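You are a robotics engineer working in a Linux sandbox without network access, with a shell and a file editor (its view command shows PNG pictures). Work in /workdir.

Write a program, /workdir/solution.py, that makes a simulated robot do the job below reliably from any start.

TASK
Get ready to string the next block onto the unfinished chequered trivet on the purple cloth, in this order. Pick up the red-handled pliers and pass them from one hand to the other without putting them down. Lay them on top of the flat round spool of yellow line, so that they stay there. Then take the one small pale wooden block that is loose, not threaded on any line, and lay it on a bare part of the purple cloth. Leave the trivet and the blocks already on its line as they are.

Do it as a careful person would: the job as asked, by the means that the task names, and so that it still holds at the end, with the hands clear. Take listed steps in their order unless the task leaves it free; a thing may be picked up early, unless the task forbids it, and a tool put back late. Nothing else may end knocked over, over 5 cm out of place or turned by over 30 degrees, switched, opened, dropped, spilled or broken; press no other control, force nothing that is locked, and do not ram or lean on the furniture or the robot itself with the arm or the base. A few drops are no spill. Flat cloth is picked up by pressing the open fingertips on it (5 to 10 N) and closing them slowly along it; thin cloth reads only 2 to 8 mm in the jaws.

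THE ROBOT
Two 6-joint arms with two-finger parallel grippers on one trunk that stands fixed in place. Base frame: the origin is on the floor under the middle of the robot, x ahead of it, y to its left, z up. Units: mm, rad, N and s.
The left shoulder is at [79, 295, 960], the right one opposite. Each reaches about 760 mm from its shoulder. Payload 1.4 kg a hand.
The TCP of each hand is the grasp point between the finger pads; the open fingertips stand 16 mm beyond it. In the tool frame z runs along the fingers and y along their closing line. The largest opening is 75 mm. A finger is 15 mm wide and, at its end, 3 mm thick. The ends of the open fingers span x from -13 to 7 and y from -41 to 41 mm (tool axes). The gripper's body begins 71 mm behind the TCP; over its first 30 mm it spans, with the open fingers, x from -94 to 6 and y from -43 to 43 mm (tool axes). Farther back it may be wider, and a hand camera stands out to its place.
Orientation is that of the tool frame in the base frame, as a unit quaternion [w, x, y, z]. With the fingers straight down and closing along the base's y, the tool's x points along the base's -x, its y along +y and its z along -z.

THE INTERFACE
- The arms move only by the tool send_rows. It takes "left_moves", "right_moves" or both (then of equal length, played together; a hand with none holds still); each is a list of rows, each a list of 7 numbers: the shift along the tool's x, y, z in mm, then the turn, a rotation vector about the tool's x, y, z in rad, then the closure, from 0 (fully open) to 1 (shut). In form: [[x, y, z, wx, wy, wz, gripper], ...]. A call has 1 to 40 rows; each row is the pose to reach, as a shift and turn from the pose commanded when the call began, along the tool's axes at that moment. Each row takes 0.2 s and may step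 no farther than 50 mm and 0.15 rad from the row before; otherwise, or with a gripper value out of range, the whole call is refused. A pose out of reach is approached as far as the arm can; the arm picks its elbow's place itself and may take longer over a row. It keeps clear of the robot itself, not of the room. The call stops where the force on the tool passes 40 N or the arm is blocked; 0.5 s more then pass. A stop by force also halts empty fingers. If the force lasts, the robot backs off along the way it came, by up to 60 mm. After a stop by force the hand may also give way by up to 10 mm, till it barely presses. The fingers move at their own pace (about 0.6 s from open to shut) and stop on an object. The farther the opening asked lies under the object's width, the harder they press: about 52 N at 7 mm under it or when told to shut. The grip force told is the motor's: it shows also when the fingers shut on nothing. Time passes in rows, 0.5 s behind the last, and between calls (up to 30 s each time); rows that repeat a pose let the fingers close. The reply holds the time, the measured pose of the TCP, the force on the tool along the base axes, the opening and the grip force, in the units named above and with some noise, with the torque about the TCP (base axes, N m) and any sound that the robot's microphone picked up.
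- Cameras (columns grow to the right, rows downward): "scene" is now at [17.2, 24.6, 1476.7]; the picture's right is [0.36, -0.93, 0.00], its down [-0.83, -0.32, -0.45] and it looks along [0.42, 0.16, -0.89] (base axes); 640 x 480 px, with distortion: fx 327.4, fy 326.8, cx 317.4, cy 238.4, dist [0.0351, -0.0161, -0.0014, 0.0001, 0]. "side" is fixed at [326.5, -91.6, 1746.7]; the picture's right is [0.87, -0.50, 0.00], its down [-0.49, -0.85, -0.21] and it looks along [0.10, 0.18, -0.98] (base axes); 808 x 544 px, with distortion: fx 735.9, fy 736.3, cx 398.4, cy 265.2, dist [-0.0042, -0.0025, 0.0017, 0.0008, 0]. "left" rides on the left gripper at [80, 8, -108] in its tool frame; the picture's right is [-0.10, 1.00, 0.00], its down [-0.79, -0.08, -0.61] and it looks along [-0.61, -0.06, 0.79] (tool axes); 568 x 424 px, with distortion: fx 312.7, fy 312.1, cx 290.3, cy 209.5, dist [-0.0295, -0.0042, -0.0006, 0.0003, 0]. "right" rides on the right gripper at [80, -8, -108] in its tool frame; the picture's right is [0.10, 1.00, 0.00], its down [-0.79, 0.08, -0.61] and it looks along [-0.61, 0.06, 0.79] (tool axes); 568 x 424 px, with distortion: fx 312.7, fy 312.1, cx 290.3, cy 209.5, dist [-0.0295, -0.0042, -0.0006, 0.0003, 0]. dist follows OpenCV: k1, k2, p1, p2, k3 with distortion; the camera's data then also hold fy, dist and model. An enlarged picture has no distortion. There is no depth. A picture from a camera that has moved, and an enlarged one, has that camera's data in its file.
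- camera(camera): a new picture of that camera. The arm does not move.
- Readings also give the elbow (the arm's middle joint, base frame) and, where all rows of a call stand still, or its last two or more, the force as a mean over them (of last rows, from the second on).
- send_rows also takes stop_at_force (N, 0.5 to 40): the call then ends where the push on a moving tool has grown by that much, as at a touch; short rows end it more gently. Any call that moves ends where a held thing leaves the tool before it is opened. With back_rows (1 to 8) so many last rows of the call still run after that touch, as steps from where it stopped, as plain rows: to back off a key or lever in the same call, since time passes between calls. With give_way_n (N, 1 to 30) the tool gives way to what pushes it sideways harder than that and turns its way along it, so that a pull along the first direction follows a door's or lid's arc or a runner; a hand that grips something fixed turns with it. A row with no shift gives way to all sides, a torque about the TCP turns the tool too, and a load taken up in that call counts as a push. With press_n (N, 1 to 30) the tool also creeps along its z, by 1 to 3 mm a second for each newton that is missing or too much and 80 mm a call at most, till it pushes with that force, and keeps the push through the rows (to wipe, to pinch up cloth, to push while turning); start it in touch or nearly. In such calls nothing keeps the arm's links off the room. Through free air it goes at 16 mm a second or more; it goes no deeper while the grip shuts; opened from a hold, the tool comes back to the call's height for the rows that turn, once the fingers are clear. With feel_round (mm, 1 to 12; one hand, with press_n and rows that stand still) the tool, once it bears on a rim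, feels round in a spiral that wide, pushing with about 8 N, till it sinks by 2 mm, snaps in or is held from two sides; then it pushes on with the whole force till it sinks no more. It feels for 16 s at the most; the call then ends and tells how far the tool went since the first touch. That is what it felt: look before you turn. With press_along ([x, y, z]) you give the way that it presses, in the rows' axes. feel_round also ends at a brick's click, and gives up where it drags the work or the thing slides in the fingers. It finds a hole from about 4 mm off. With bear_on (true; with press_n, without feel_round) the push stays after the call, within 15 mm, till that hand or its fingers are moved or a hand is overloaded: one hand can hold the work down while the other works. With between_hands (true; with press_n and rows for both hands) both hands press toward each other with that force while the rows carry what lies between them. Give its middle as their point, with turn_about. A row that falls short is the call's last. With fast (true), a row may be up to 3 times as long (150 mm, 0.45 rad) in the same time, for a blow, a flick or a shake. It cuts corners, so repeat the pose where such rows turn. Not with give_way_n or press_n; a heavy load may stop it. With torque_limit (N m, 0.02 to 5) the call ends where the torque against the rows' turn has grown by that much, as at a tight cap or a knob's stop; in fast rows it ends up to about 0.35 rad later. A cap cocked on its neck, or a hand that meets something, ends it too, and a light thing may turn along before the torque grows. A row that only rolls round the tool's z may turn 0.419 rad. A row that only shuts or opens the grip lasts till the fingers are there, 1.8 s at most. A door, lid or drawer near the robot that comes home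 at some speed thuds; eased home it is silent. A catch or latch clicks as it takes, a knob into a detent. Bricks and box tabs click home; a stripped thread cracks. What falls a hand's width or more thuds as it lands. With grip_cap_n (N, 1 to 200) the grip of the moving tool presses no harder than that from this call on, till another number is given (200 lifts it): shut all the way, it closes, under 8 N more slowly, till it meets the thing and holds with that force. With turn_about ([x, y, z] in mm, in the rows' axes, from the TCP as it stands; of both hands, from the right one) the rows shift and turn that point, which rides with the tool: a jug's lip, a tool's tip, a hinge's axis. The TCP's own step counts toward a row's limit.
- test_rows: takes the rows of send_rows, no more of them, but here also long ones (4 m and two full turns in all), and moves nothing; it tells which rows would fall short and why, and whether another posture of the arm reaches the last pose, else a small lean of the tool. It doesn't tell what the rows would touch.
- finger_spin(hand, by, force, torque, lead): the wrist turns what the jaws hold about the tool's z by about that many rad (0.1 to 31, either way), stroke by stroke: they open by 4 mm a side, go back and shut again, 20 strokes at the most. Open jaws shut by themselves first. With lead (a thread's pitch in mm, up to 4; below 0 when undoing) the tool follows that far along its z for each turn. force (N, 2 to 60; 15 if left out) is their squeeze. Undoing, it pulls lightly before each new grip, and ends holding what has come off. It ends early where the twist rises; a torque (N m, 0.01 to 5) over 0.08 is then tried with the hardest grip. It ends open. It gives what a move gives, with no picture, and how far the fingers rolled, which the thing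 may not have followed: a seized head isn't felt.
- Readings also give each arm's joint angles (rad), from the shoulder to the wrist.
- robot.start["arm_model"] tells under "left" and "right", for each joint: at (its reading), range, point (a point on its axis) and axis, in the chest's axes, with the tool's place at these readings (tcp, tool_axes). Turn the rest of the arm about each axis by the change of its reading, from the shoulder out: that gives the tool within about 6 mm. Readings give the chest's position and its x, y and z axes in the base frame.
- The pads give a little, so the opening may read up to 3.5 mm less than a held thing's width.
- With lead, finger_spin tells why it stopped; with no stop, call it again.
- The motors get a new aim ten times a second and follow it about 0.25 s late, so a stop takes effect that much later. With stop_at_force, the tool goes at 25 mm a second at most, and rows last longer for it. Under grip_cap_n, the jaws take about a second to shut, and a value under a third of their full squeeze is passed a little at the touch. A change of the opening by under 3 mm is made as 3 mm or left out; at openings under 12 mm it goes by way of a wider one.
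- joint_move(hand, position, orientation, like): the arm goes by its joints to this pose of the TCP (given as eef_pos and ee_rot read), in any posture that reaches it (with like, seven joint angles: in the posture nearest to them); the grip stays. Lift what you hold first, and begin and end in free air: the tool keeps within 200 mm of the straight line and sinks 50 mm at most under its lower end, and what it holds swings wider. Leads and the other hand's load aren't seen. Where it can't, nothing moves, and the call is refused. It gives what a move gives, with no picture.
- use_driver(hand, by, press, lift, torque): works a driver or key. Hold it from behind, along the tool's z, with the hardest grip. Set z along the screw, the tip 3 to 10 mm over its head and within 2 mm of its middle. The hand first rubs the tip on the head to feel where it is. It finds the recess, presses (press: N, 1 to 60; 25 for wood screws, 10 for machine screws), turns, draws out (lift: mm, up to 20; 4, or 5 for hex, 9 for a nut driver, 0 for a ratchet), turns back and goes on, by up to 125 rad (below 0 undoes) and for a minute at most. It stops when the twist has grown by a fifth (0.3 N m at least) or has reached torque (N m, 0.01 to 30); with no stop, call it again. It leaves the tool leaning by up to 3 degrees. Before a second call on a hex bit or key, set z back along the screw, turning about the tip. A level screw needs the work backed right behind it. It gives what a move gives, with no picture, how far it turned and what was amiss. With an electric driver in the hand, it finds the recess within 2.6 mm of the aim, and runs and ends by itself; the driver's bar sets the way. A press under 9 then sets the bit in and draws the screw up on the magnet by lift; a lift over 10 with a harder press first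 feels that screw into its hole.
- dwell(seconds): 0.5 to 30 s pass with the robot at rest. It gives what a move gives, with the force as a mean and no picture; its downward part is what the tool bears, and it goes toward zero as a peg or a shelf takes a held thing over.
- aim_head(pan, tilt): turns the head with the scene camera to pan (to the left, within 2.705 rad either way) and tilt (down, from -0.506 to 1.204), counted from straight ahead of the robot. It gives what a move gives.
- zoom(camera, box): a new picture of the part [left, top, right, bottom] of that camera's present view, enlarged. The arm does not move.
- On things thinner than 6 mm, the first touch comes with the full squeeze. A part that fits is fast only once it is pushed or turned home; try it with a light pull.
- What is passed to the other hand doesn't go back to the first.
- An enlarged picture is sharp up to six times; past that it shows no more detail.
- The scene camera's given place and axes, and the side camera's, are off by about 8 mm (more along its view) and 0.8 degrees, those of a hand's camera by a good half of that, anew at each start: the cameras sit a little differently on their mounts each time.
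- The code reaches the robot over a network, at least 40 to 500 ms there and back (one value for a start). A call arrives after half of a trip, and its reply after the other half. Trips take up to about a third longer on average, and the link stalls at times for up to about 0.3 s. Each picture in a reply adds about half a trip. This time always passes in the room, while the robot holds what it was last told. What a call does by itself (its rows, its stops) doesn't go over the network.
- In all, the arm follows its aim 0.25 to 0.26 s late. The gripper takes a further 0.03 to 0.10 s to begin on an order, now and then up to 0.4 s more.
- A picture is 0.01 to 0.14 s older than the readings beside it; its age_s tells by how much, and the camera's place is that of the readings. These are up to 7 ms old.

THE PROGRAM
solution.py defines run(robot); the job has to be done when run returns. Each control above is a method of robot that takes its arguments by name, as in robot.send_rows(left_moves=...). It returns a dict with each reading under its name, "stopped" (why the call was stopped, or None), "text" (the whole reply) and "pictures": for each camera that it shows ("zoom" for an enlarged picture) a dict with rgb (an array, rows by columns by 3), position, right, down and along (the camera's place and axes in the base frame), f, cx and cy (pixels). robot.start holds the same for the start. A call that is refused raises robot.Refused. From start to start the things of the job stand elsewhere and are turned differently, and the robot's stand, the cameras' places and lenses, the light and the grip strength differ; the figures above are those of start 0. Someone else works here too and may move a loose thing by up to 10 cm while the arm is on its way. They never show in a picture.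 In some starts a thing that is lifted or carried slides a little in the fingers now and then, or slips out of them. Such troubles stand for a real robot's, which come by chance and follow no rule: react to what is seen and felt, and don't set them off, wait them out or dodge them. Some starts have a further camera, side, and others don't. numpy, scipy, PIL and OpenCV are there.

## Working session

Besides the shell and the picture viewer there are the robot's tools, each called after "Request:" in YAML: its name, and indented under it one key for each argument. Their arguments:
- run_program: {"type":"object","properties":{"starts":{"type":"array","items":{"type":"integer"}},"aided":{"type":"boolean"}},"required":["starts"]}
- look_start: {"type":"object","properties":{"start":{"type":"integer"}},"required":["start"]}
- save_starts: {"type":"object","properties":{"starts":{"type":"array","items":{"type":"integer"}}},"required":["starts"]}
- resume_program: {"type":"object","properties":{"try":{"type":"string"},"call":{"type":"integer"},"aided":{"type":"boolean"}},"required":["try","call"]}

Start 0 reads:
time: 0.0
left_eef_pos: [330.4, 214.5, 976.7]
left_ee_rot: [0.001, -0.001, 1.0, -0.004]
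left_contact_force: [-0.6, 0.3, -0.7]
left_ft_torque: [0.01, 0.01, -0.02]
left_opening: 75.0
left_grip_force: 0.1
left_joint angles: [0.262, 0.202, 0.0, 1.614, 1.321, 1.564, 0.264]
left_elbow: [130.8, 281.2, 1218.9]
right_eef_pos: [266.2, -56.4, 959.9]
right_ee_rot: [0.001, -0.002, 1.0, 0.005]
right_contact_force: [-0.8, 0.2, -0.2]
right_ft_torque: [-0.03, -0.02, -0.01]
right_opening: 75.0
right_grip_force: 0.1
right_joint angles: [0.768, 0.29, 0.0, 1.573, 1.271, 1.564, 0.766]
right_elbow: [129.0, -234.0, 1213.0]
chest position: [0.0, 0.1, 959.9]
chest axes: [[1.0, 0.0002, 0.0], [-0.0002, 1.0, 0.0], [0.0, 0.0, 1.0]]
head pan, tilt: [0.37, 1.101]
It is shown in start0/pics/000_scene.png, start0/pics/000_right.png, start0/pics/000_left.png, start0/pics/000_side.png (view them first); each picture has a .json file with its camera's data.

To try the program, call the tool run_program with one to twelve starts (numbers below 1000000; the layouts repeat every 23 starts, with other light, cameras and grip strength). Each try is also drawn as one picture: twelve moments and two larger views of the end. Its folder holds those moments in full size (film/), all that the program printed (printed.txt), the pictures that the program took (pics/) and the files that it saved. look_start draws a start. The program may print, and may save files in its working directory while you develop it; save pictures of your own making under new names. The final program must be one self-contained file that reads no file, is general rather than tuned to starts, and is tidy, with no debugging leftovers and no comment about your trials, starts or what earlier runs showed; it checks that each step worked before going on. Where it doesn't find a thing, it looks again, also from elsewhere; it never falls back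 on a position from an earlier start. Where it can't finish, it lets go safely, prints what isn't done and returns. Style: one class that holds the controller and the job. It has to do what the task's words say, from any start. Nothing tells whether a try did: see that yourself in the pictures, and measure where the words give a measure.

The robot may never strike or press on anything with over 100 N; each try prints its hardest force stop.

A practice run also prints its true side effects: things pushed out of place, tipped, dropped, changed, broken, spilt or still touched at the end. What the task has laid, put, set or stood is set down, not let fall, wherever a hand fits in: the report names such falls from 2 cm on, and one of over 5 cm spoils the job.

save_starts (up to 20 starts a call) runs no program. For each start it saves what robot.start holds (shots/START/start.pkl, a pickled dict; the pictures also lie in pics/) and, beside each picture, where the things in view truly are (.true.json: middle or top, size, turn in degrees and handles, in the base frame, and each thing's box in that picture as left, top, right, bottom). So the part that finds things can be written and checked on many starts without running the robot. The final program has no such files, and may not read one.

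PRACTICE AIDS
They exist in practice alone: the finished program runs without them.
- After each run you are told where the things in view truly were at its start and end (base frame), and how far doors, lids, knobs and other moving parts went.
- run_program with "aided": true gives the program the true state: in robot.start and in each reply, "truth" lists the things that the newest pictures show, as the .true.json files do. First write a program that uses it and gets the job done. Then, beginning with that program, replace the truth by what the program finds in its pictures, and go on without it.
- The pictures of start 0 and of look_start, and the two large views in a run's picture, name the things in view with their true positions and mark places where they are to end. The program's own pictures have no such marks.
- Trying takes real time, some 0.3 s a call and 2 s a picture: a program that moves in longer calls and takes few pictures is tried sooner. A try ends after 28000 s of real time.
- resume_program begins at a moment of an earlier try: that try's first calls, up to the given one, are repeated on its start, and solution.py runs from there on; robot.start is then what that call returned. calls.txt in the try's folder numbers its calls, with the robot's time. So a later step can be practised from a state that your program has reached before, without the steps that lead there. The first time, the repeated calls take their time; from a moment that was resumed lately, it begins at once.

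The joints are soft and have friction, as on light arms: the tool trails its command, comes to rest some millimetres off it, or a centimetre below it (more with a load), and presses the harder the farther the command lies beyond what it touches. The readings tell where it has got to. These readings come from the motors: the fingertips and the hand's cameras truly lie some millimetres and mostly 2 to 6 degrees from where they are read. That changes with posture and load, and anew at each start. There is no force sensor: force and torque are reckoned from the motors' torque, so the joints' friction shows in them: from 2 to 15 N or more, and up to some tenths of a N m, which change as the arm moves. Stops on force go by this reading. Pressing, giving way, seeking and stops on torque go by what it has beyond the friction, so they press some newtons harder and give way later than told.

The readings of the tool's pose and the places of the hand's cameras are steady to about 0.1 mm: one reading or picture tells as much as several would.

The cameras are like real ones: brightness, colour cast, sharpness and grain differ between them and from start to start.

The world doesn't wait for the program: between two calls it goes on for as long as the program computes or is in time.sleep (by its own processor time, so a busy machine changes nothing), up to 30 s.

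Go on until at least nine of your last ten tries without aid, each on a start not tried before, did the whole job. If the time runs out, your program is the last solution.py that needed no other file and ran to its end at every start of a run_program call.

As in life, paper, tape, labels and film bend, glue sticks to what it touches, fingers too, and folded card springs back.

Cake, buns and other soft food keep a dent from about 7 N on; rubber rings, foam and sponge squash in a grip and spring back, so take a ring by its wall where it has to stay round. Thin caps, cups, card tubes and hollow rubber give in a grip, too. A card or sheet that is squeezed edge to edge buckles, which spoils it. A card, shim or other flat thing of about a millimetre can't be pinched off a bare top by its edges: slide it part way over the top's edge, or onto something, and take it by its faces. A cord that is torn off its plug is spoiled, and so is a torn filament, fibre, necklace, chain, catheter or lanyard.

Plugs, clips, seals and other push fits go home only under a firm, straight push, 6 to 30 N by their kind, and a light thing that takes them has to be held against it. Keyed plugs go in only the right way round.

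```bash
cd /workdir; ls -laR . | head -50; cat start0/pics/*.json; nproc; free -g; python3 -c "import cv2, scipy, numpy; print(cv2.__version__, scipy.__version__, numpy.__version__)"; pip list 2>/dev/null
```

```text
.:
total 16
drwxr-xr-x  4 agent agent 4096 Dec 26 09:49 .
drwxr-xr-x 22 root  root  4096 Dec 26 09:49 ..
drwxr-xr-x  2 agent agent 4096 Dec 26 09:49 pics
drwxr-xr-x  3 agent agent 4096 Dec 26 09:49 start0

./pics:
total 8
drwxr-xr-x 2 agent agent 4096 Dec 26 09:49 .
drwxr-xr-x 4 agent agent 4096 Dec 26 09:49 ..

./start0:
total 12
drwxr-xr-x 3 agent agent 4096 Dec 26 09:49 .
drwxr-xr-x 4 agent agent 4096 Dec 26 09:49 ..
drwxr-xr-x 2 agent agent 4096 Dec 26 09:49 pics

./start0/pics:
total 1848
drwxr-xr-x 2 agent agent   4096 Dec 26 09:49 .
drwxr-xr-x 3 agent agent   4096 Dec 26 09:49 ..
-rw-r--r-- 1 agent agent    278 Jan  1  1970 000_left.json
-rw-r--r-- 1 agent agent 377139 Jan  1  1970 000_left.png
-rw-r--r-- 1 agent agent    276 Jan  1  1970 000_right.json
-rw-r--r-- 1 agent agent 344352 Jan  1  1970 000_right.png
-rw-r--r-- 1 agent agent    273 Jan  1  1970 000_scene.json
-rw-r--r-- 1 agent agent 428831 Jan  1  1970 000_scene.png
-rw-r--r-- 1 agent agent    275 Jan  1  1970 000_side.json
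-rw-r--r-- 1 agent agent 706971 Jan  1  1970 000_side.png
{"position": [250.0, 221.9, 1085.0], "right": [0.0969, 0.9953, -0.0084], "down": [0.7862, -0.0714, 0.6137], "along": [0.6103, -0.0661, -0.7894], "f": 312.7, "cx": 290.3, "cy": 209.5, "fy": 312.1, "dist": [-0.0295, -0.0042, -0.0006, 0.0003, 0], "model": "radial", "age_s": 0.021}{"position": [186.6, -65.5, 1067.3], "right": [-0.1001, 0.9949, 0.0105], "down": [0.7855, 0.0726, 0.6146], "along": [0.6107, 0.0698, -0.7888], "f": 312.7, "cx": 290.3, "cy": 209.5, "fy": 312.1, "dist": [-0.0295, -0.0042, -0.0006, 0.0003, 0], "model": "radial", "age_s": 0.044}{"position": [17.2, 24.6, 1476.7], "right": [0.3622, -0.9321, 0.0], "down": [-0.8309, -0.3229, -0.4532], "along": [0.4224, 0.1641, -0.8914], "f": 327.4, "cx": 317.4, "cy": 238.4, "fy": 326.8, "dist": [0.0351, -0.0161, -0.0014, 0.0001, 0], "model": "radial", "age_s": 0.016}{"position": [326.5, -91.6, 1746.7], "right": [0.8678, -0.4969, 0.0], "down": [-0.4857, -0.8484, -0.2106], "along": [0.1047, 0.1828, -0.9776], "f": 735.9, "cx": 398.4, "cy": 265.2, "fy": 736.3, "dist": [-0.0042, -0.0025, 0.0017, 0.0008, 0], "model": "radial", "age_s": 0.106}2
               total        used        free      shared  buff/cache   available
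Mem:               3           0           3           0           0           3
Swap:              0           0           0
4.12.0 1.16.1 2.3.5
```

View /workdir/start0/pics/000_scene.png

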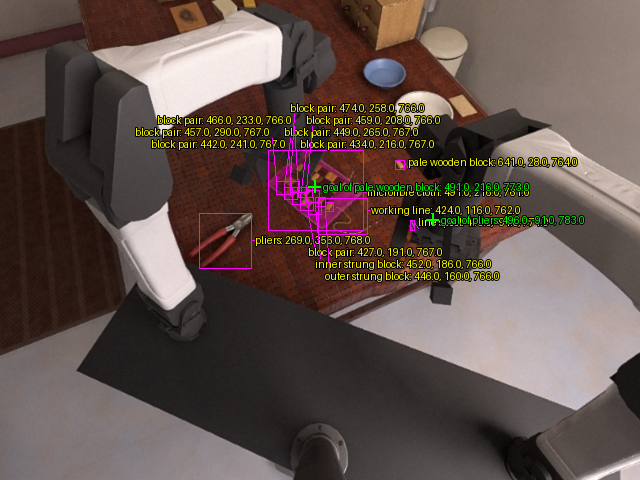

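View /workdir/start0/pics/000_side.png

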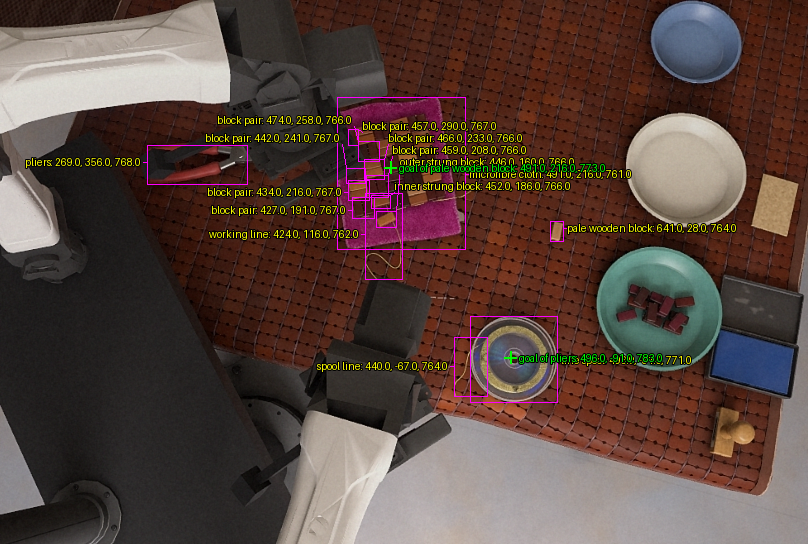

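View /workdir/start0/pics/000_left.png

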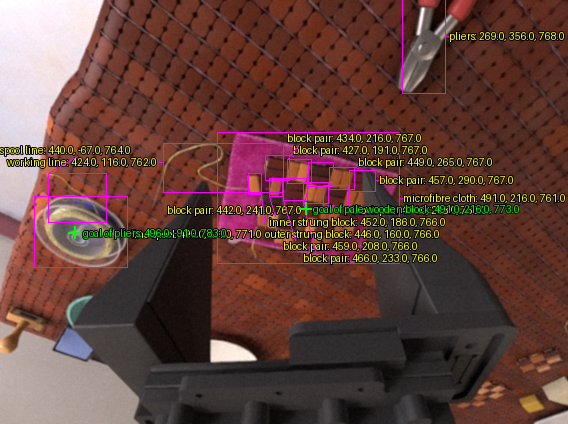

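View /workdir/start0/pics/000_right.png

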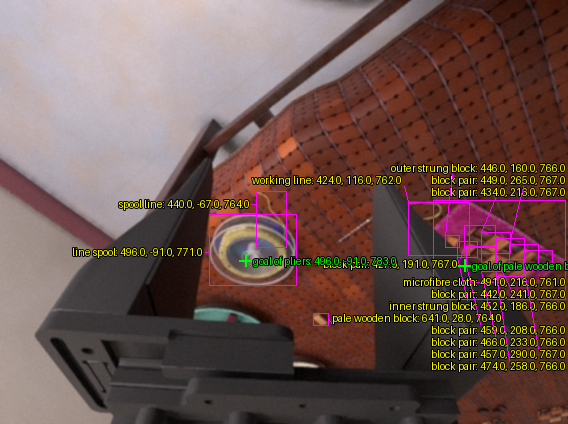

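Request:
save_starts:
  starts: [0,1,2,3,4,5,6,7,8,9,10,11,12,13,14,15,16,17,18,19]

```text
shots/0: start.pkl, pics/000_scene.true.json, pics/000_right.true.json, pics/000_left.true.json, pics/000_side.true.json
shots/1: start.pkl, pics/000_scene.true.json, pics/000_right.true.json, pics/000_left.true.json, pics/000_side.true.json
shots/2: start.pkl, pics/000_scene.true.json, pics/000_right.true.json, pics/000_left.true.json, pics/000_side.true.json
shots/3: start.pkl, pics/000_scene.true.json, pics/000_right.true.json, pics/000_left.true.json, pics/000_side.true.json
shots/4: start.pkl, pics/000_scene.true.json, pics/000_right.true.json, pics/000_left.true.json, pics/000_side.true.json
shots/5: start.pkl, pics/000_scene.true.json, pics/000_right.true.json, pics/000_left.true.json, pics/000_side.true.json
shots/6: start.pkl, pics/000_scene.true.json, pics/000_right.true.json, pics/000_left.true.json, pics/000_side.true.json
shots/7: start.pkl, pics/000_scene.true.json, pics/000_right.true.json, pics/000_left.true.json, pics/000_side.true.json
shots/8: start.pkl, pics/000_scene.true.json, pics/000_right.true.json, pics/000_left.true.json, pics/000_side.true.json
shots/9: start.pkl, pics/000_scene.true.json, pics/000_right.true.json, pics/000_left.true.json, pics/000_side.true.json
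shots/10: start.pkl, pics/000_scene.true.json, pics/000_right.true.json, pics/000_left.true.json, pics/000_side.true.json
shots/11: start.pkl, pics/000_scene.true.json, pics/000_right.true.json, pics/000_left.true.json, pics/000_side.true.json
shots/12: start.pkl, pics/000_scene.true.json, pics/000_right.true.json, pics/000_left.true.json, pics/000_side.true.json
shots/13: start.pkl, pics/000_scene.true.json, pics/000_right.true.json, pics/000_left.true.json, pics/000_side.true.json
shots/14: start.pkl, pics/000_scene.true.json, pics/000_right.true.json, pics/000_left.true.json, pics/000_side.true.json
shots/15: start.pkl, pics/000_scene.true.json, pics/000_right.true.json, pics/000_left.true.json, pics/000_side.true.json
shots/16: start.pkl, pics/000_scene.true.json, pics/000_right.true.json, pics/000_left.true.json, pics/000_side.true.json
shots/17: start.pkl, pics/000_scene.true.json, pics/000_right.true.json, pics/000_left.true.json, pics/000_side.true.json
shots/18: start.pkl, pics/000_scene.true.json, pics/000_right.true.json, pics/000_left.true.json, pics/000_side.true.json
shots/19: start.pkl, pics/000_scene.true.json, pics/000_right.true.json, pics/000_left.true.json, pics/000_side.true.json
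```

```bash
cd /workdir; ls shots/0 shots/0/pics; cat shots/0/pics/000_side.true.json; python3 -c "
import pickle
d=pickle.load(open('shots/0/start.pkl','rb'))
for k,v in d.items():
    if k=='pictures':
        for c,p in v.items():
            print(c,{kk:(vv.shape if kk=='rgb' else vv) for kk,vv in p.items()})
    else: print(k,repr(v))
"
```

```text
shots/0:
pics
start.pkl

shots/0/pics:
000_left.json
000_left.png
000_left.true.json
000_right.json
000_right.png
000_right.true.json
000_scene.json
000_scene.png
000_scene.true.json
000_side.json
000_side.png
000_side.true.json
{"time_s": 0.0, "things": [{"name": "pliers", "centre": [269.0, 356.0, 768.0], "size": [173.0, 40.0, 16.0], "yaw": -23.0, "tilt": 1, "foot_top_z": [758.0, 777.0], "handles": [[235.0, 379.0, 767.0]], "box": [147, 145, 247, 184]}, {"name": "line spool", "centre": [496.0, -91.0, 771.0], "size": [111.0, 111.0, 22.0], "yaw": -9.0, "tilt": 0, "foot_top_z": [760.0, 782.0], "box": [470, 316, 557, 402]}, {"name": "pale wooden block", "centre": [641.0, 28.0, 764.0], "size": [25.0, 13.0, 8.0], "yaw": -134.0, "tilt": 0, "foot_top_z": [760.0, 768.0], "box": [550, 221, 563, 241]}, {"name": "microfibre cloth", "centre": [491.0, 216.0, 761.0], "corners": [[527.0, 93.0, 762.0], [601.0, 282.0, 762.0], [456.0, 336.0, 762.0], [381.0, 153.0, 762.0]], "top_z": 762.0, "own_corners": [[456.0, 336.0, 762.0], [381.0, 153.0, 762.0], [527.0, 93.0, 762.0], [601.0, 282.0, 762.0]], "lies_open": 1.0, "box": [337, 97, 465, 249]}, {"name": "block pair", "centre": [427.0, 191.0, 767.0], "moves": "turns", "axis": [0.96, -0.29, -0.04], "pivot": [430.0, 204.0, 767.0], "now": -0.1, "shut_open": [0.0, 16.0], "box": [352, 197, 374, 218]}, {"name": "block pair", "centre": [434.0, 216.0, 767.0], "moves": "turns", "axis": [0.96, -0.29, -0.04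], "pivot": [438.0, 228.0, 767.0], "now": -0.1, "shut_open": [0.0, 16.0], "box": [348, 180, 369, 200]}, {"name": "block pair", "centre": [442.0, 241.0, 767.0], "moves": "turns", "axis": [-0.29, -0.96, 0.0], "pivot": [454.0, 237.0, 767.0], "now": -1.5, "shut_open": [0.0, 16.0], "box": [346, 168, 365, 183]}, {"name": "inner strung block", "centre": [452.0, 186.0, 766.0], "size": [25.0, 13.0, 8.0], "yaw": -17.0, "tilt": 0, "foot_top_z": [762.0, 770.0], "box": [371, 195, 390, 208]}, {"name": "block pair", "centre": [449.0, 265.0, 767.0], "moves": "turns", "axis": [0.96, -0.29, -0.04], "pivot": [445.0, 253.0, 767.0], "now": 0.0, "shut_open": [0.0, 16.0]}, {"name": "outer strung block", "centre": [446.0, 160.0, 766.0], "size": [25.0, 13.0, 8.0], "yaw": -3.0, "tilt": 0, "foot_top_z": [762.0, 770.0], "box": [376, 211, 396, 227]}, {"name": "block pair", "centre": [459.0, 208.0, 766.0], "moves": "turns", "axis": [0.96, -0.29, -0.01], "pivot": [463.0, 221.0, 766.0], "now": -0.1, "shut_open": [0.0, 16.0], "box": [366, 175, 388, 197]}, {"name": "block pair", "centre": [466.0, 233.0, 766.0], "moves": "turns", "axis": [-0.29, -0.96, 0.0], "pivot": [479.0, 229.0, 766.0], "now": -0.8, "shut_open": [0.0, 16.0], "box": [364, 159, 384, 179]}, {"name": "working line", "centre": [424.0, 116.0, 762.0], "corners": [[423.0, 51.0, 761.0], [461.0, 194.0, 766.0], [461.0, 194.0, 766.0], [400.0, 73.0, 761.0]], "top_z": 766.0, "box": [365, 193, 402, 279]}, {"name": "block pair", "centre": [457.0, 290.0, 767.0], "moves": "turns", "axis": [0.96, -0.29, -0.04], "pivot": [453.0, 278.0, 767.0], "now": 0.1, "shut_open": [0.0, 16.0], "box": [348, 129, 358, 145]}, {"name": "spool line", "centre": [440.0, -67.0, 764.0], "corners": [[480.0, -49.0, 771.0], [480.0, -49.0, 771.0], [406.0, -92.0, 761.0], [406.0, -95.0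, 760.0]], "top_z": 771.0, "box": [454, 337, 487, 396]}, {"name": "block pair", "centre": [474.0, 258.0, 766.0], "moves": "turns", "axis": [0.96, -0.29, -0.01], "pivot": [470.0, 245.0, 766.0], "now": 0.0, "shut_open": [0.0, 16.0], "box": [358, 141, 379, 161]}]}stopped None
text 'time: 0.0\nleft_eef_pos: [330.4, 214.5, 976.7]\nleft_ee_rot: [0.001, -0.001, 1.0, -0.004]\nleft_contact_force: [-0.6, 0.3, -0.7]\nleft_ft_torque: [0.01, 0.01, -0.02]\nleft_opening: 75.0\nleft_grip_force: 0.1\nleft_joint angles: [0.262, 0.202, 0.0, 1.614, 1.321, 1.564, 0.264]\nleft_elbow: [130.8, 281.2, 1218.9]\nright_eef_pos: [266.2, -56.4, 959.9]\nright_ee_rot: [0.001, -0.002, 1.0, 0.005]\nright_contact_force: [-0.8, 0.2, -0.2]\nright_ft_torque: [-0.03, -0.02, -0.01]\nright_opening: 75.0\nright_grip_force: 0.1\nright_joint angles: [0.768, 0.29, 0.0, 1.573, 1.271, 1.564, 0.766]\nright_elbow: [129.0, -234.0, 1213.0]\nchest position: [0.0, 0.1, 959.9]\nchest axes: [[1.0, 0.0002, 0.0], [-0.0002, 1.0, 0.0], [0.0, 0.0, 1.0]]\nhead pan, tilt: [0.37, 1.101]'
time 0.0
left_eef_pos [330.4, 214.5, 976.7]
left_ee_rot [0.001, -0.001, 1.0, -0.004]
left_contact_force [-0.6, 0.3, -0.7]
left_ft_torque [0.01, 0.01, -0.02]
left_opening 75.0
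left_grip_force 0.1
left_joint angles [0.262, 0.202, 0.0, 1.614, 1.321, 1.564, 0.264]
left_elbow [130.8, 281.2, 1218.9]
right_eef_pos [266.2, -56.4, 959.9]
right_ee_rot [0.001, -0.002, 1.0, 0.005]
right_contact_force [-0.8, 0.2, -0.2]
right_ft_torque [-0.03, -0.02, -0.01]
right_opening 75.0
right_grip_force 0.1
right_joint angles [0.768, 0.29, 0.0, 1.573, 1.271, 1.564, 0.766]
right_elbow [129.0, -234.0, 1213.0]
chest position [0.0, 0.1, 959.9]
chest axes [[1.0, 0.0002, 0.0], [-0.0002, 1.0, 0.0], [0.0, 0.0, 1.0]]
head pan, tilt [0.37, 1.101]
scene {'position': array([  17.2,   24.6, 1476.7]), 'right': array([ 0.3622, -0.9321,  0.    ]), 'down': array([-0.8309, -0.3229, -0.4532]), 'along': array([ 0.4224,  0.1641, -0.8914]), 'f': 327.4, 'cx': 317.4, 'cy': 238.4, 'fy': 326.8, 'dist': array([ 0.0351, -0.0161, -0.0014,  0.0001,  0.    ]), 'model': 'radial', 'age_s': 0.016, 'rgb': (480, 640, 3)}
right {'position': array([ 186.6,  -65.5, 1067.3]), 'right': array([-0.1001,  0.9949,  0.0105]), 'down': array([0.7855, 0.0726, 0.6146]), 'along': array([ 0.6107,  0.0698, -0.7888]), 'f': 312.7, 'cx': 290.3, 'cy': 209.5, 'fy': 312.1, 'dist': array([-0.0295, -0.0042, -0.0006,  0.0003,  0.    ]), 'model': 'radial', 'age_s': 0.044, 'rgb': (424, 568, 3)}
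left {'position': array([ 250. ,  221.9, 1085. ]), 'right': array([ 0.0969,  0.9953, -0.0084]), 'down': array([ 0.7862, -0.0714,  0.6137]), 'along': array([ 0.6103, -0.0661, -0.7894]), 'f': 312.7, 'cx': 290.3, 'cy': 209.5, 'fy': 312.1, 'dist': array([-0.0295, -0.0042, -0.0006,  0.0003,  0.    ]), 'model': 'radial', 'age_s': 0.021, 'rgb': (424, 568, 3)}
side {'position': array([ 326.5,  -91.6, 1746.7]), 'right': array([ 0.8678, -0.4969,  0.    ]), 'down': array([-0.4857, -0.8484, -0.2106]), 'along': array([ 0.1047,  0.1828, -0.9776]), 'f': 735.9, 'cx': 398.4, 'cy': 265.2, 'fy': 736.3, 'dist': array([-0.0042, -0.0025,  0.0017,  0.0008,  0.    ]), 'model': 'radial', 'age_s': 0.106, 'rgb': (544, 808, 3)}
arm_model {'left': {'at': [0.2618, 0.20246, 0.0, 1.61443, 1.32156, 1.56312, 0.26267], 'range': [[-2.58309, 3.01942], [-1.53589, 2.05949], [0.0, 0.0], [0.03491, 3.05433], [-1.53589, 1.53589], [0.03491, 3.10669], [-2.05949, 2.05949]], 'point': [[60.0, 300.0, -40.9], [79.3, 294.8, 0.0], [79.3, 294.8, 0.0], [130.6, 281.1, 258.6], [374.2, 215.8, 257.1], [412.6, 205.5, 183.2], [374.5, 215.4, 147.8]], 'axis': [[0.0, 0.0, -1.0], [0.2589, 0.9659, 0.0], [0.0, 0.0, 0.0], [0.2589, 0.9659, 0.0], [0.2589, 0.9659, 0.0], [0.9659, -0.2589, 0.003], [-0.0009, 0.0082, 1.0]], 'slides': [False, False, False, False, False, False, False], 'tcp': [330.6, 214.3, 16.8], 'tool_axes': [[-1.0, -0.0009, -0.0009], [-0.0009, 1.0, -0.0082], [0.0009, -0.0082, -1.0]]}, 'right': {'at': [0.76882, 0.2892, 0.0, 1.57289, 1.2706, 1.56382, 0.76603], 'range': [[-2.58309, 3.01942], [-1.53589, 2.05949], [0.0, 0.0], [0.03491, 3.05433], [-1.53589, 1.53589], [0.03491, 3.10669], [-2.05949, 2.05949]], 'point': [[60.0, -300.0, -40.9], [74.4, -286.1, 0.0], [74.4, -286.1, 0.0], [128.5, -233.7, 253.0], [309.5, -58.6, 240.2], [338.4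, -30.7, 166.5], [310.1, -57.8, 130.9]], 'axis': [[0.0, 0.0, 1.0], [-0.6953, 0.7188, 0.0], [0.0, 0.0, 0.0], [-0.6953, 0.7188, 0.0], [-0.6953, 0.7188, 0.0], [-0.7187, -0.6952, -0.0088], [0.0015, 0.0111, -0.9999]], 'slides': [False, False, False, False, False, False, False], 'tcp': [266.3, -56.4, -0.2], 'tool_axes': [[-1.0, -0.0027, -0.0016], [-0.0028, 0.9999, 0.0111], [0.0015, 0.0111, -0.9999]]}}
```

Request:
save_starts:
  starts: [20,21,22,23,24,25,26,27,28,29,30,31,32,33,34,35,36,37,38,39]

```text
shots/20: start.pkl, pics/000_scene.true.json, pics/000_right.true.json, pics/000_left.true.json, pics/000_side.true.json
shots/21: start.pkl, pics/000_scene.true.json, pics/000_right.true.json, pics/000_left.true.json, pics/000_side.true.json
shots/22: start.pkl, pics/000_scene.true.json, pics/000_right.true.json, pics/000_left.true.json, pics/000_side.true.json
shots/23: start.pkl, pics/000_scene.true.json, pics/000_right.true.json, pics/000_left.true.json, pics/000_side.true.json
shots/24: start.pkl, pics/000_scene.true.json, pics/000_right.true.json, pics/000_left.true.json, pics/000_side.true.json
shots/25: start.pkl, pics/000_scene.true.json, pics/000_right.true.json, pics/000_left.true.json, pics/000_side.true.json
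shots/26: start.pkl, pics/000_scene.true.json, pics/000_right.true.json, pics/000_left.true.json, pics/000_side.true.json
shots/27: start.pkl, pics/000_scene.true.json, pics/000_right.true.json, pics/000_left.true.json, pics/000_side.true.json
shots/28: start.pkl, pics/000_scene.true.json, pics/000_right.true.json, pics/000_left.true.json, pics/000_side.true.json
shots/29: start.pkl, pics/000_scene.true.json, pics/000_right.true.json, pics/000_left.true.json, pics/000_side.true.json
shots/30: start.pkl, pics/000_scene.true.json, pics/000_right.true.json, pics/000_left.true.json, pics/000_side.true.json
shots/31: start.pkl, pics/000_scene.true.json, pics/000_right.true.json, pics/000_left.true.json, pics/000_side.true.json
shots/32: start.pkl, pics/000_scene.true.json, pics/000_right.true.json, pics/000_left.true.json, pics/000_side.true.json
shots/33: start.pkl, pics/000_scene.true.json, pics/000_right.true.json, pics/000_left.true.json, pics/000_side.true.json
shots/34: start.pkl, pics/000_scene.true.json, pics/000_right.true.json, pics/000_left.true.json, pics/000_side.true.json
shots/35: start.pkl, pics/000_scene.true.json, pics/000_right.true.json, pics/000_left.true.json, pics/000_side.true.json
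shots/36: start.pkl, pics/000_scene.true.json, pics/000_right.true.json, pics/000_left.true.json, pics/000_side.true.json
shots/37: start.pkl, pics/000_scene.true.json, pics/000_right.true.json, pics/000_left.true.json, pics/000_side.true.json
shots/38: start.pkl, pics/000_scene.true.json, pics/000_right.true.json, pics/000_left.true.json, pics/000_side.true.json
shots/39: start.pkl, pics/000_scene.true.json, pics/000_right.true.json, pics/000_left.true.json, pics/000_side.true.json
```

```bash
cd /workdir; mkdir -p dev; cat > dev/summ.py <<'E'
import pickle,json,glob,numpy as np
for s in range(40):
    d=pickle.load(open(f'shots/{s}/start.pkl','rb'))
    T={}
    for f in glob.glob(f'shots/{s}/pics/*.true.json'):
        for t in json.load(open(f))['things']:
            T[t['name']]=t
    def g(n):
        t=T.get(n)
        if not t: return '----'
        return f"{[int(x) for x in t['centre']]} {int(t.get('yaw',0))}"
    print(s,'P',g('pliers'),'S',g('line spool'),'B',g('pale wooden block'),'C',g('microfibre cloth'), 'side' in d['pictures'], T.get('pliers',{}).get('size'),T.get('line spool',{}).get('size'),T.get('pale wooden block',{}).get('size'), [n for n in T if n not in('pliers','line spool','pale wooden block','microfibre cloth','block pair','inner strung block','outer strung block','working line','spool line')])
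    print('      L',d['left_eef_pos'],'R',d['right_eef_pos'],d['chest position'],d['head pan, tilt'])
E
python3 dev/summ.py
cat > dev/mont.py <<'E'
import sys,cv2,numpy as np,pickle
cam=sys.argv[1]; ss=[int(x) for x in sys.argv[3:]]
ims=[]
for s in ss:
    d=pickle.load(open(f'shots/{s}/start.pkl','rb'))
    if cam in d['pictures']:
        im=cv2.resize(d['pictures'][cam]['rgb'][...,::-1].copy(),(640,480) if cam=='scene' else (640,431))
        cv2.putText(im,str(s),(5,25),0,0.9,(0,255,0),2); ims.append(im)
while len(ims)%3: ims.append(ims[0]*0)
cv2.imwrite(sys.argv[2],np.vstack([np.hstack(ims[i:i+3]) for i in range(0,len(ims),3)]))
E
python3 dev/mont.py scene dev/m1.png 0 1 2 3 4 5 6 7 8;  python3 dev/mont.py side dev/m2.png 0 1 2 3 4 5 6 7 8
```

```text
0 P [269, 356, 768] -23 S [496, -91, 771] -9 B [641, 28, 764] -134 C [491, 216, 761] 0 True [173.0, 40.0, 16.0] [111.0, 111.0, 22.0] [25.0, 13.0, 8.0] []
      L [330.4, 214.5, 976.7] R [266.2, -56.4, 959.9] [0.0, 0.1, 959.9] [0.37, 1.101]
1 P [231, 412, 768] 50 S [483, -91, 771] -12 B [610, 89, 764] 79 C [491, 216, 761] 0 True [173.0, 40.0, 16.0] [111.0, 111.0, 22.0] [25.0, 13.0, 8.0] []
      L [316.5, 236.8, 1011.2] R [319.8, -95.8, 939.2] [-0.0, 0.0, 960.0] [0.075, 1.201]
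2 P [277, 325, 768] 122 S [589, -66, 771] -101 B [643, 120, 764] -136 C [562, 216, 761] 0 True [173.0, 40.0, 16.0] [111.0, 111.0, 22.0] [25.0, 13.0, 8.0] []
      L [348.5, 182.8, 938.9] R [369.9, -134.3, 938.7] [0.1, 0.0, 959.9] [0.323, 1.15]
3 P [271, 418, 768] 121 S [583, -72, 771] 70 B [700, 93, 764] -146 C [562, 216, 761] 0 True [173.0, 40.0, 16.0] [111.0, 111.0, 22.0] [25.0, 13.0, 8.0] []
      L [323.4, 225.8, 979.3] R [312.0, -116.2, 980.1] [-0.2, 0.0, 959.9] [0.232, 0.911]
4 P [292, 302, 768] -151 S [507, -61, 771] -3 B [683, 146, 764] 11 C [491, 216, 761] 0 True [173.0, 40.0, 16.0] [111.0, 111.0, 22.0] [25.0, 13.0, 8.0] ['unfinished trivet']
      L [376.1, 274.2, 938.6] R [326.1, -67.2, 939.5] [0.0, 0.1, 960.0] [0.105, 1.086]
5 P [228, 334, 768] -47 S [602, 40, 771] 57 B [709, 131, 764] 30 C [491, 216, 761] 0 True [173.0, 40.0, 16.0] [111.0, 111.0, 22.0] [25.0, 13.0, 8.0] ['threading needle']
      L [297.6, 258.2, 1010.4] R [270.0, -40.0, 938.6] [-0.1, 0.1, 960.0] [0.237, 0.979]
6 P [369, 412, 768] 160 S [537, -39, 771] 101 B [643, 47, 764] -141 C [491, 216, 761] 0 True [173.0, 40.0, 16.0] [111.0, 111.0, 22.0] [25.0, 13.0, 8.0] []
      L [355.1, 172.1, 937.4] R [268.8, -49.5, 937.9] [-0.0, 0.2, 960.0] [0.318, 0.939]
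7 P [228, 317, 768] -46 S [557, -103, 771] 35 B [709, -11, 764] 85 C [562, 216, 761] 0 True [173.0, 40.0, 16.0] [111.0, 111.0, 22.0] [25.0, 13.0, 8.0] []
      L [291.9, 161.6, 1018.2] R [317.9, -96.4, 938.7] [-0.2, 0.0, 960.0] [0.105, 1.037]
8 P [322, 297, 768] -93 S [618, -54, 771] 124 B [711, -13, 764] -103 C [562, 216, 761] 0 True [173.0, 40.0, 16.0] [111.0, 111.0, 22.0] [25.0, 13.0, 8.0] []
      L [361.1, 219.3, 958.6] R [262.6, -70.8, 976.4] [0.1, -0.0, 960.0] [0.218, 0.946]
9 P [261, 399, 768] -40 S [462, -32, 771] 138 B [648, 144, 764] 165 C [456, 251, 761] 0 True [173.0, 40.0, 16.0] [111.0, 111.0, 22.0] [25.0, 13.0, 8.0] ['threading needle']
      L [315.2, 234.6, 1007.9] R [271.9, -29.4, 938.1] [-0.1, 0.1, 960.0] [0.48, 0.958]
10 P [271, 441, 768] -113 S [451, -52, 771] 62 B [600, 71, 764] 149 C [456, 251, 761] 0 True [173.0, 40.0, 16.0] [111.0, 111.0, 22.0] [25.0, 13.0, 8.0] ['threading needle']
      L [291.5, 161.7, 984.1] R [320.1, -91.6, 939.4] [0.0, -0.1, 960.1] [0.541, 0.918]
11 P [249, 446, 768] -75 S [498, -86, 771] 109 B [561, 46, 764] 63 C [491, 216, 761] 0 True [173.0, 40.0, 16.0] [111.0, 111.0, 22.0] [25.0, 13.0, 8.0] ['threading needle', 'line tail']
      L [299.6, 553.4, 939.5] R [324.3, -80.8, 938.7] [-0.1, -0.1, 960.0] [0.569, 1.159]
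12 P [271, 432, 768] -25 S [566, -11, 771] -78 B [676, 28, 764] 15 C [491, 216, 761] 0 True [173.0, 40.0, 16.0] [111.0, 111.0, 22.0] [25.0, 13.0, 8.0] []
      L [338.3, 251.2, 938.1] R [315.4, -104.8, 980.0] [0.1, -0.0, 960.1] [0.492, 1.124]
13 P [262, 303, 768] -165 S [506, -79, 771] -57 B [662, 0, 764] -81 C [491, 216, 761] 0 True [173.0, 40.0, 16.0] [111.0, 111.0, 22.0] [25.0, 13.0, 8.0] []
      L [382.9, 212.8, 938.6] R [318.9, -94.6, 939.3] [-0.0, -0.1, 960.0] [0.428, 1.045]
14 P [168, 451, 768] -97 S [407, -93, 771] -126 B [551, 161, 764] -34 C [421, 216, 761] 0 True [173.0, 40.0, 16.0] [111.0, 111.0, 22.0] [25.0, 13.0, 8.0] ['threading needle', 'line tail', 'dark wooden block']
      L [277.7, 577.3, 940.1] R [328.6, -59.5, 938.6] [-0.2, -0.1, 960.1] [0.291, 1.065]
15 P [593, 298, 768] -18 S [498, -179, 771] 96 B [618, -202, 764] 94 C [550, 55, 761] 0 True [173.0, 40.0, 16.0] [111.0, 111.0, 22.0] [25.0, 13.0, 8.0] ['dark wooden block', 'threading needle', 'green dish']
      L [366.0, 469.8, 939.6] R [339.7, -199.3, 938.3] [-0.1, -0.1, 960.0] [0.147, 1.1]
16 P [310, 410, 768] 150 S [502, -62, 771] 21 B [617, 16, 764] -38 C [491, 216, 761] 0 True [173.0, 40.0, 16.0] [111.0, 111.0, 22.0] [25.0, 13.0, 8.0] []
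      L [350.7, 231.4, 936.8] R [327.2, -66.9, 938.6] [0.1, -0.1, 960.0] [0.283, 0.843]
17 P [358, 454, 768] 103 S [540, -102, 771] 49 B [703, 55, 764] 67 C [562, 216, 761] 0 True [173.0, 40.0, 16.0] [111.0, 111.0, 22.0] [25.0, 13.0, 8.0] []
      L [296.4, 153.7, 977.5] R [320.6, -89.2, 969.5] [0.1, 0.1, 960.0] [0.264, 0.822]
18 P [227, 465, 768] 40 S [536, -27, 771] -126 B [715, 108, 764] 119 C [527, 251, 761] 0 True [173.0, 40.0, 16.0] [111.0, 111.0, 22.0] [25.0, 13.0, 8.0] ['threading needle']
      L [280.6, 569.0, 940.1] R [266.7, -52.7, 993.9] [-0.0, 0.0, 959.9] [0.305, 0.859]
19 P [285, 385, 768] -177 S [509, -78, 771] 167 B [602, 44, 764] -143 C [491, 216, 761] 0 True [173.0, 40.0, 16.0] [111.0, 111.0, 22.0] [25.0, 13.0, 8.0] ['threading needle']
      L [283.6, 175.3, 1013.0] R [264.3, -61.6, 996.6] [0.1, 0.2, 960.0] [0.127, 1.14]
20 P [333, 372, 768] 155 S [552, -94, 771] 142 B [714, 142, 764] -103 C [562, 216, 761] 0 True [173.0, 40.0, 16.0] [111.0, 111.0, 22.0] [25.0, 13.0, 8.0] []
      L [295.3, 154.6, 1017.7] R [260.2, -79.3, 983.2] [-0.1, -0.2, 960.1] [0.407, 0.888]
21 P [324, 428, 768] 139 S [487, 13, 771] 139 B [674, 79, 764] -177 C [491, 286, 761] 0 True [173.0, 40.0, 16.0] [111.0, 111.0, 22.0] [25.0, 13.0, 8.0] []
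      L [317.4, 278.6, 1005.2] R [269.7, -47.2, 986.8] [0.0, 0.1, 959.8] [0.36, 0.887]
22 P [206, 435, 768] -22 S [583, -22, 771] -38 B [535, 62, 764] 169 C [527, 251, 761] 0 True [173.0, 40.0, 16.0] [111.0, 111.0, 22.0] [25.0, 13.0, 8.0] ['threading needle']
      L [283.5, 568.2, 939.8] R [265.3, -63.5, 980.1] [-0.1, -0.0, 960.2] [0.476, 1.129]
23 P [269, 356, 768] -23 S [496, -91, 771] -9 B [641, 28, 764] -134 C [491, 216, 761] 0 True [173.0, 40.0, 16.0] [111.0, 111.0, 22.0] [25.0, 13.0, 8.0] ['threading needle']
      L [280.1, 180.7, 1013.9] R [311.8, -116.6, 996.5] [0.1, 0.1, 959.9] [0.429, 1.182]
24 P [231, 412, 768] 50 S [483, -91, 771] -12 B [610, 89, 764] 79 C [491, 216, 761] 0 True [173.0, 40.0, 16.0] [111.0, 111.0, 22.0] [25.0, 13.0, 8.0] ['threading needle']
      L [294.6, 157.3, 996.1] R [267.1, -55.6, 976.2] [0.0, -0.1, 960.0] [0.428, 1.168]
25 P [277, 325, 768] 122 S [589, -66, 771] -101 B [643, 120, 764] -136 C [562, 216, 761] 0 True [173.0, 40.0, 16.0] [111.0, 111.0, 22.0] [25.0, 13.0, 8.0] []
      L [327.8, 220.2, 938.5] R [268.2, -64.4, 1002.9] [-0.2, 0.0, 959.9] [0.318, 1.162]
26 P [270, 418, 768] 121 S [583, -72, 771] 70 B [700, 93, 764] -146 C [562, 216, 761] 0 True [173.0, 40.0, 16.0] [111.0, 111.0, 22.0] [25.0, 13.0, 8.0] []
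      L [389.4, 210.0, 937.9] R [314.1, -110.7, 939.4] [0.2, -0.0, 960.0] [0.461, 1.173]
27 P [292, 302, 768] -151 S [507, -61, 771] -3 B [683, 146, 764] 11 C [491, 216, 761] 0 True [173.0, 40.0, 16.0] [111.0, 111.0, 22.0] [25.0, 13.0, 8.0] ['threading needle']
      L [334.2, 210.1, 981.5] R [322.6, -82.5, 939.3] [-0.1, 0.1, 960.1] [0.054, 1.117]
28 P [228, 334, 768] -47 S [602, 40, 771] 57 B [709, 131, 764] 30 C [491, 216, 761] 0 True [173.0, 40.0, 16.0] [111.0, 111.0, 22.0] [25.0, 13.0, 8.0] ['threading needle']
      L [308.5, 244.6, 965.3] R [269.3, -38.3, 939.1] [-0.1, -0.1, 960.1] [0.627, 1.197]
29 P [369, 412, 768] 160 S [537, -39, 771] 101 B [643, 47, 764] -141 C [491, 216, 761] 0 True [173.0, 40.0, 16.0] [111.0, 111.0, 22.0] [25.0, 13.0, 8.0] []
      L [329.3, 217.6, 938.3] R [266.3, -58.0, 975.2] [-0.0, 0.2, 960.1] [0.36, 0.918]
30 P [228, 317, 768] -46 S [557, -102, 771] 35 B [709, -11, 764] 85 C [562, 216, 761] 0 True [173.0, 40.0, 16.0] [111.0, 111.0, 22.0] [25.0, 13.0, 8.0] []
      L [369.8, 142.8, 939.5] R [310.3, -120.9, 966.8] [-0.0, -0.0, 960.1] [0.468, 0.977]
31 P [322, 297, 768] -93 S [618, -54, 771] 124 B [711, -13, 764] -103 C [562, 216, 761] 0 True [173.0, 40.0, 16.0] [111.0, 111.0, 22.0] [25.0, 13.0, 8.0] ['threading needle']
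      L [294.2, 156.7, 1013.7] R [262.9, -74.7, 991.4] [-0.1, -0.1, 959.9] [0.073, 0.908]
32 P [261, 399, 768] -40 S [462, -32, 771] 138 B [648, 144, 764] 165 C [456, 251, 761] 0 True [173.0, 40.0, 16.0] [111.0, 111.0, 22.0] [25.0, 13.0, 8.0] []
      L [320.2, 227.8, 974.1] R [270.5, -41.1, 984.2] [-0.2, 0.0, 959.9] [0.592, 1.079]
33 P [271, 441, 768] -113 S [451, -52, 771] 62 B [600, 71, 764] 149 C [456, 251, 761] 0 True [173.0, 40.0, 16.0] [111.0, 111.0, 22.0] [25.0, 13.0, 8.0] []
      L [320.3, 233.3, 991.8] R [322.9, -83.1, 965.5] [0.1, 0.1, 959.8] [0.333, 0.915]
34 P [249, 446, 768] -75 S [498, -86, 771] 109 B [561, 46, 764] 63 C [491, 216, 761] 0 True [173.0, 40.0, 16.0] [111.0, 111.0, 22.0] [25.0, 13.0, 8.0] ['threading needle']
      L [289.5, 165.3, 1020.0] R [265.2, -60.8, 984.0] [0.0, -0.2, 959.7] [0.438, 1.038]
35 P [271, 432, 768] -25 S [566, -11, 771] -78 B [676, 28, 764] 15 C [491, 216, 761] 0 True [173.0, 40.0, 16.0] [111.0, 111.0, 22.0] [25.0, 13.0, 8.0] ['threading needle']
      L [299.1, 147.8, 989.8] R [264.7, -62.6, 974.3] [-0.0, -0.1, 960.1] [0.515, 0.799]
36 P [262, 303, 768] -165 S [506, -79, 771] -57 B [662, 0, 764] -81 C [491, 216, 761] 0 True [173.0, 40.0, 16.0] [111.0, 111.0, 22.0] [25.0, 13.0, 8.0] []
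      L [327.2, 219.9, 967.3] R [371.0, -137.2, 938.8] [0.0, 0.2, 960.0] [0.499, 1.126]
37 P [168, 451, 768] -97 S [407, -93, 771] -125 B [551, 161, 764] -34 C [420, 216, 761] 0 True [173.0, 40.0, 16.0] [111.0, 111.0, 22.0] [25.0, 13.0, 8.0] ['threading needle']
      L [226.9, 504.6, 998.4] R [265.8, -57.8, 988.6] [-0.1, 0.0, 959.9] [0.321, 0.969]
38 P [593, 298, 768] -18 S [498, -179, 771] 96 B [618, -202, 764] 94 C [550, 55, 761] 0 True [173.0, 40.0, 16.0] [111.0, 111.0, 22.0] [25.0, 13.0, 8.0] ['dark wooden block', 'green dish', 'rubber stamp']
      L [288.9, 420.7, 956.1] R [307.9, -245.6, 1006.7] [0.3, 0.1, 959.9] [0.084, 0.925]
39 P [310, 410, 768] 150 S [502, -62, 771] 21 B [617, 16, 764] -38 C [491, 216, 761] 0 True [173.0, 40.0, 16.0] [111.0, 111.0, 22.0] [25.0, 13.0, 8.0] []
      L [392.9, 213.6, 938.4] R [261.1, -74.2, 1013.6] [-0.0, -0.1, 959.9] [0.29, 1.047]
```

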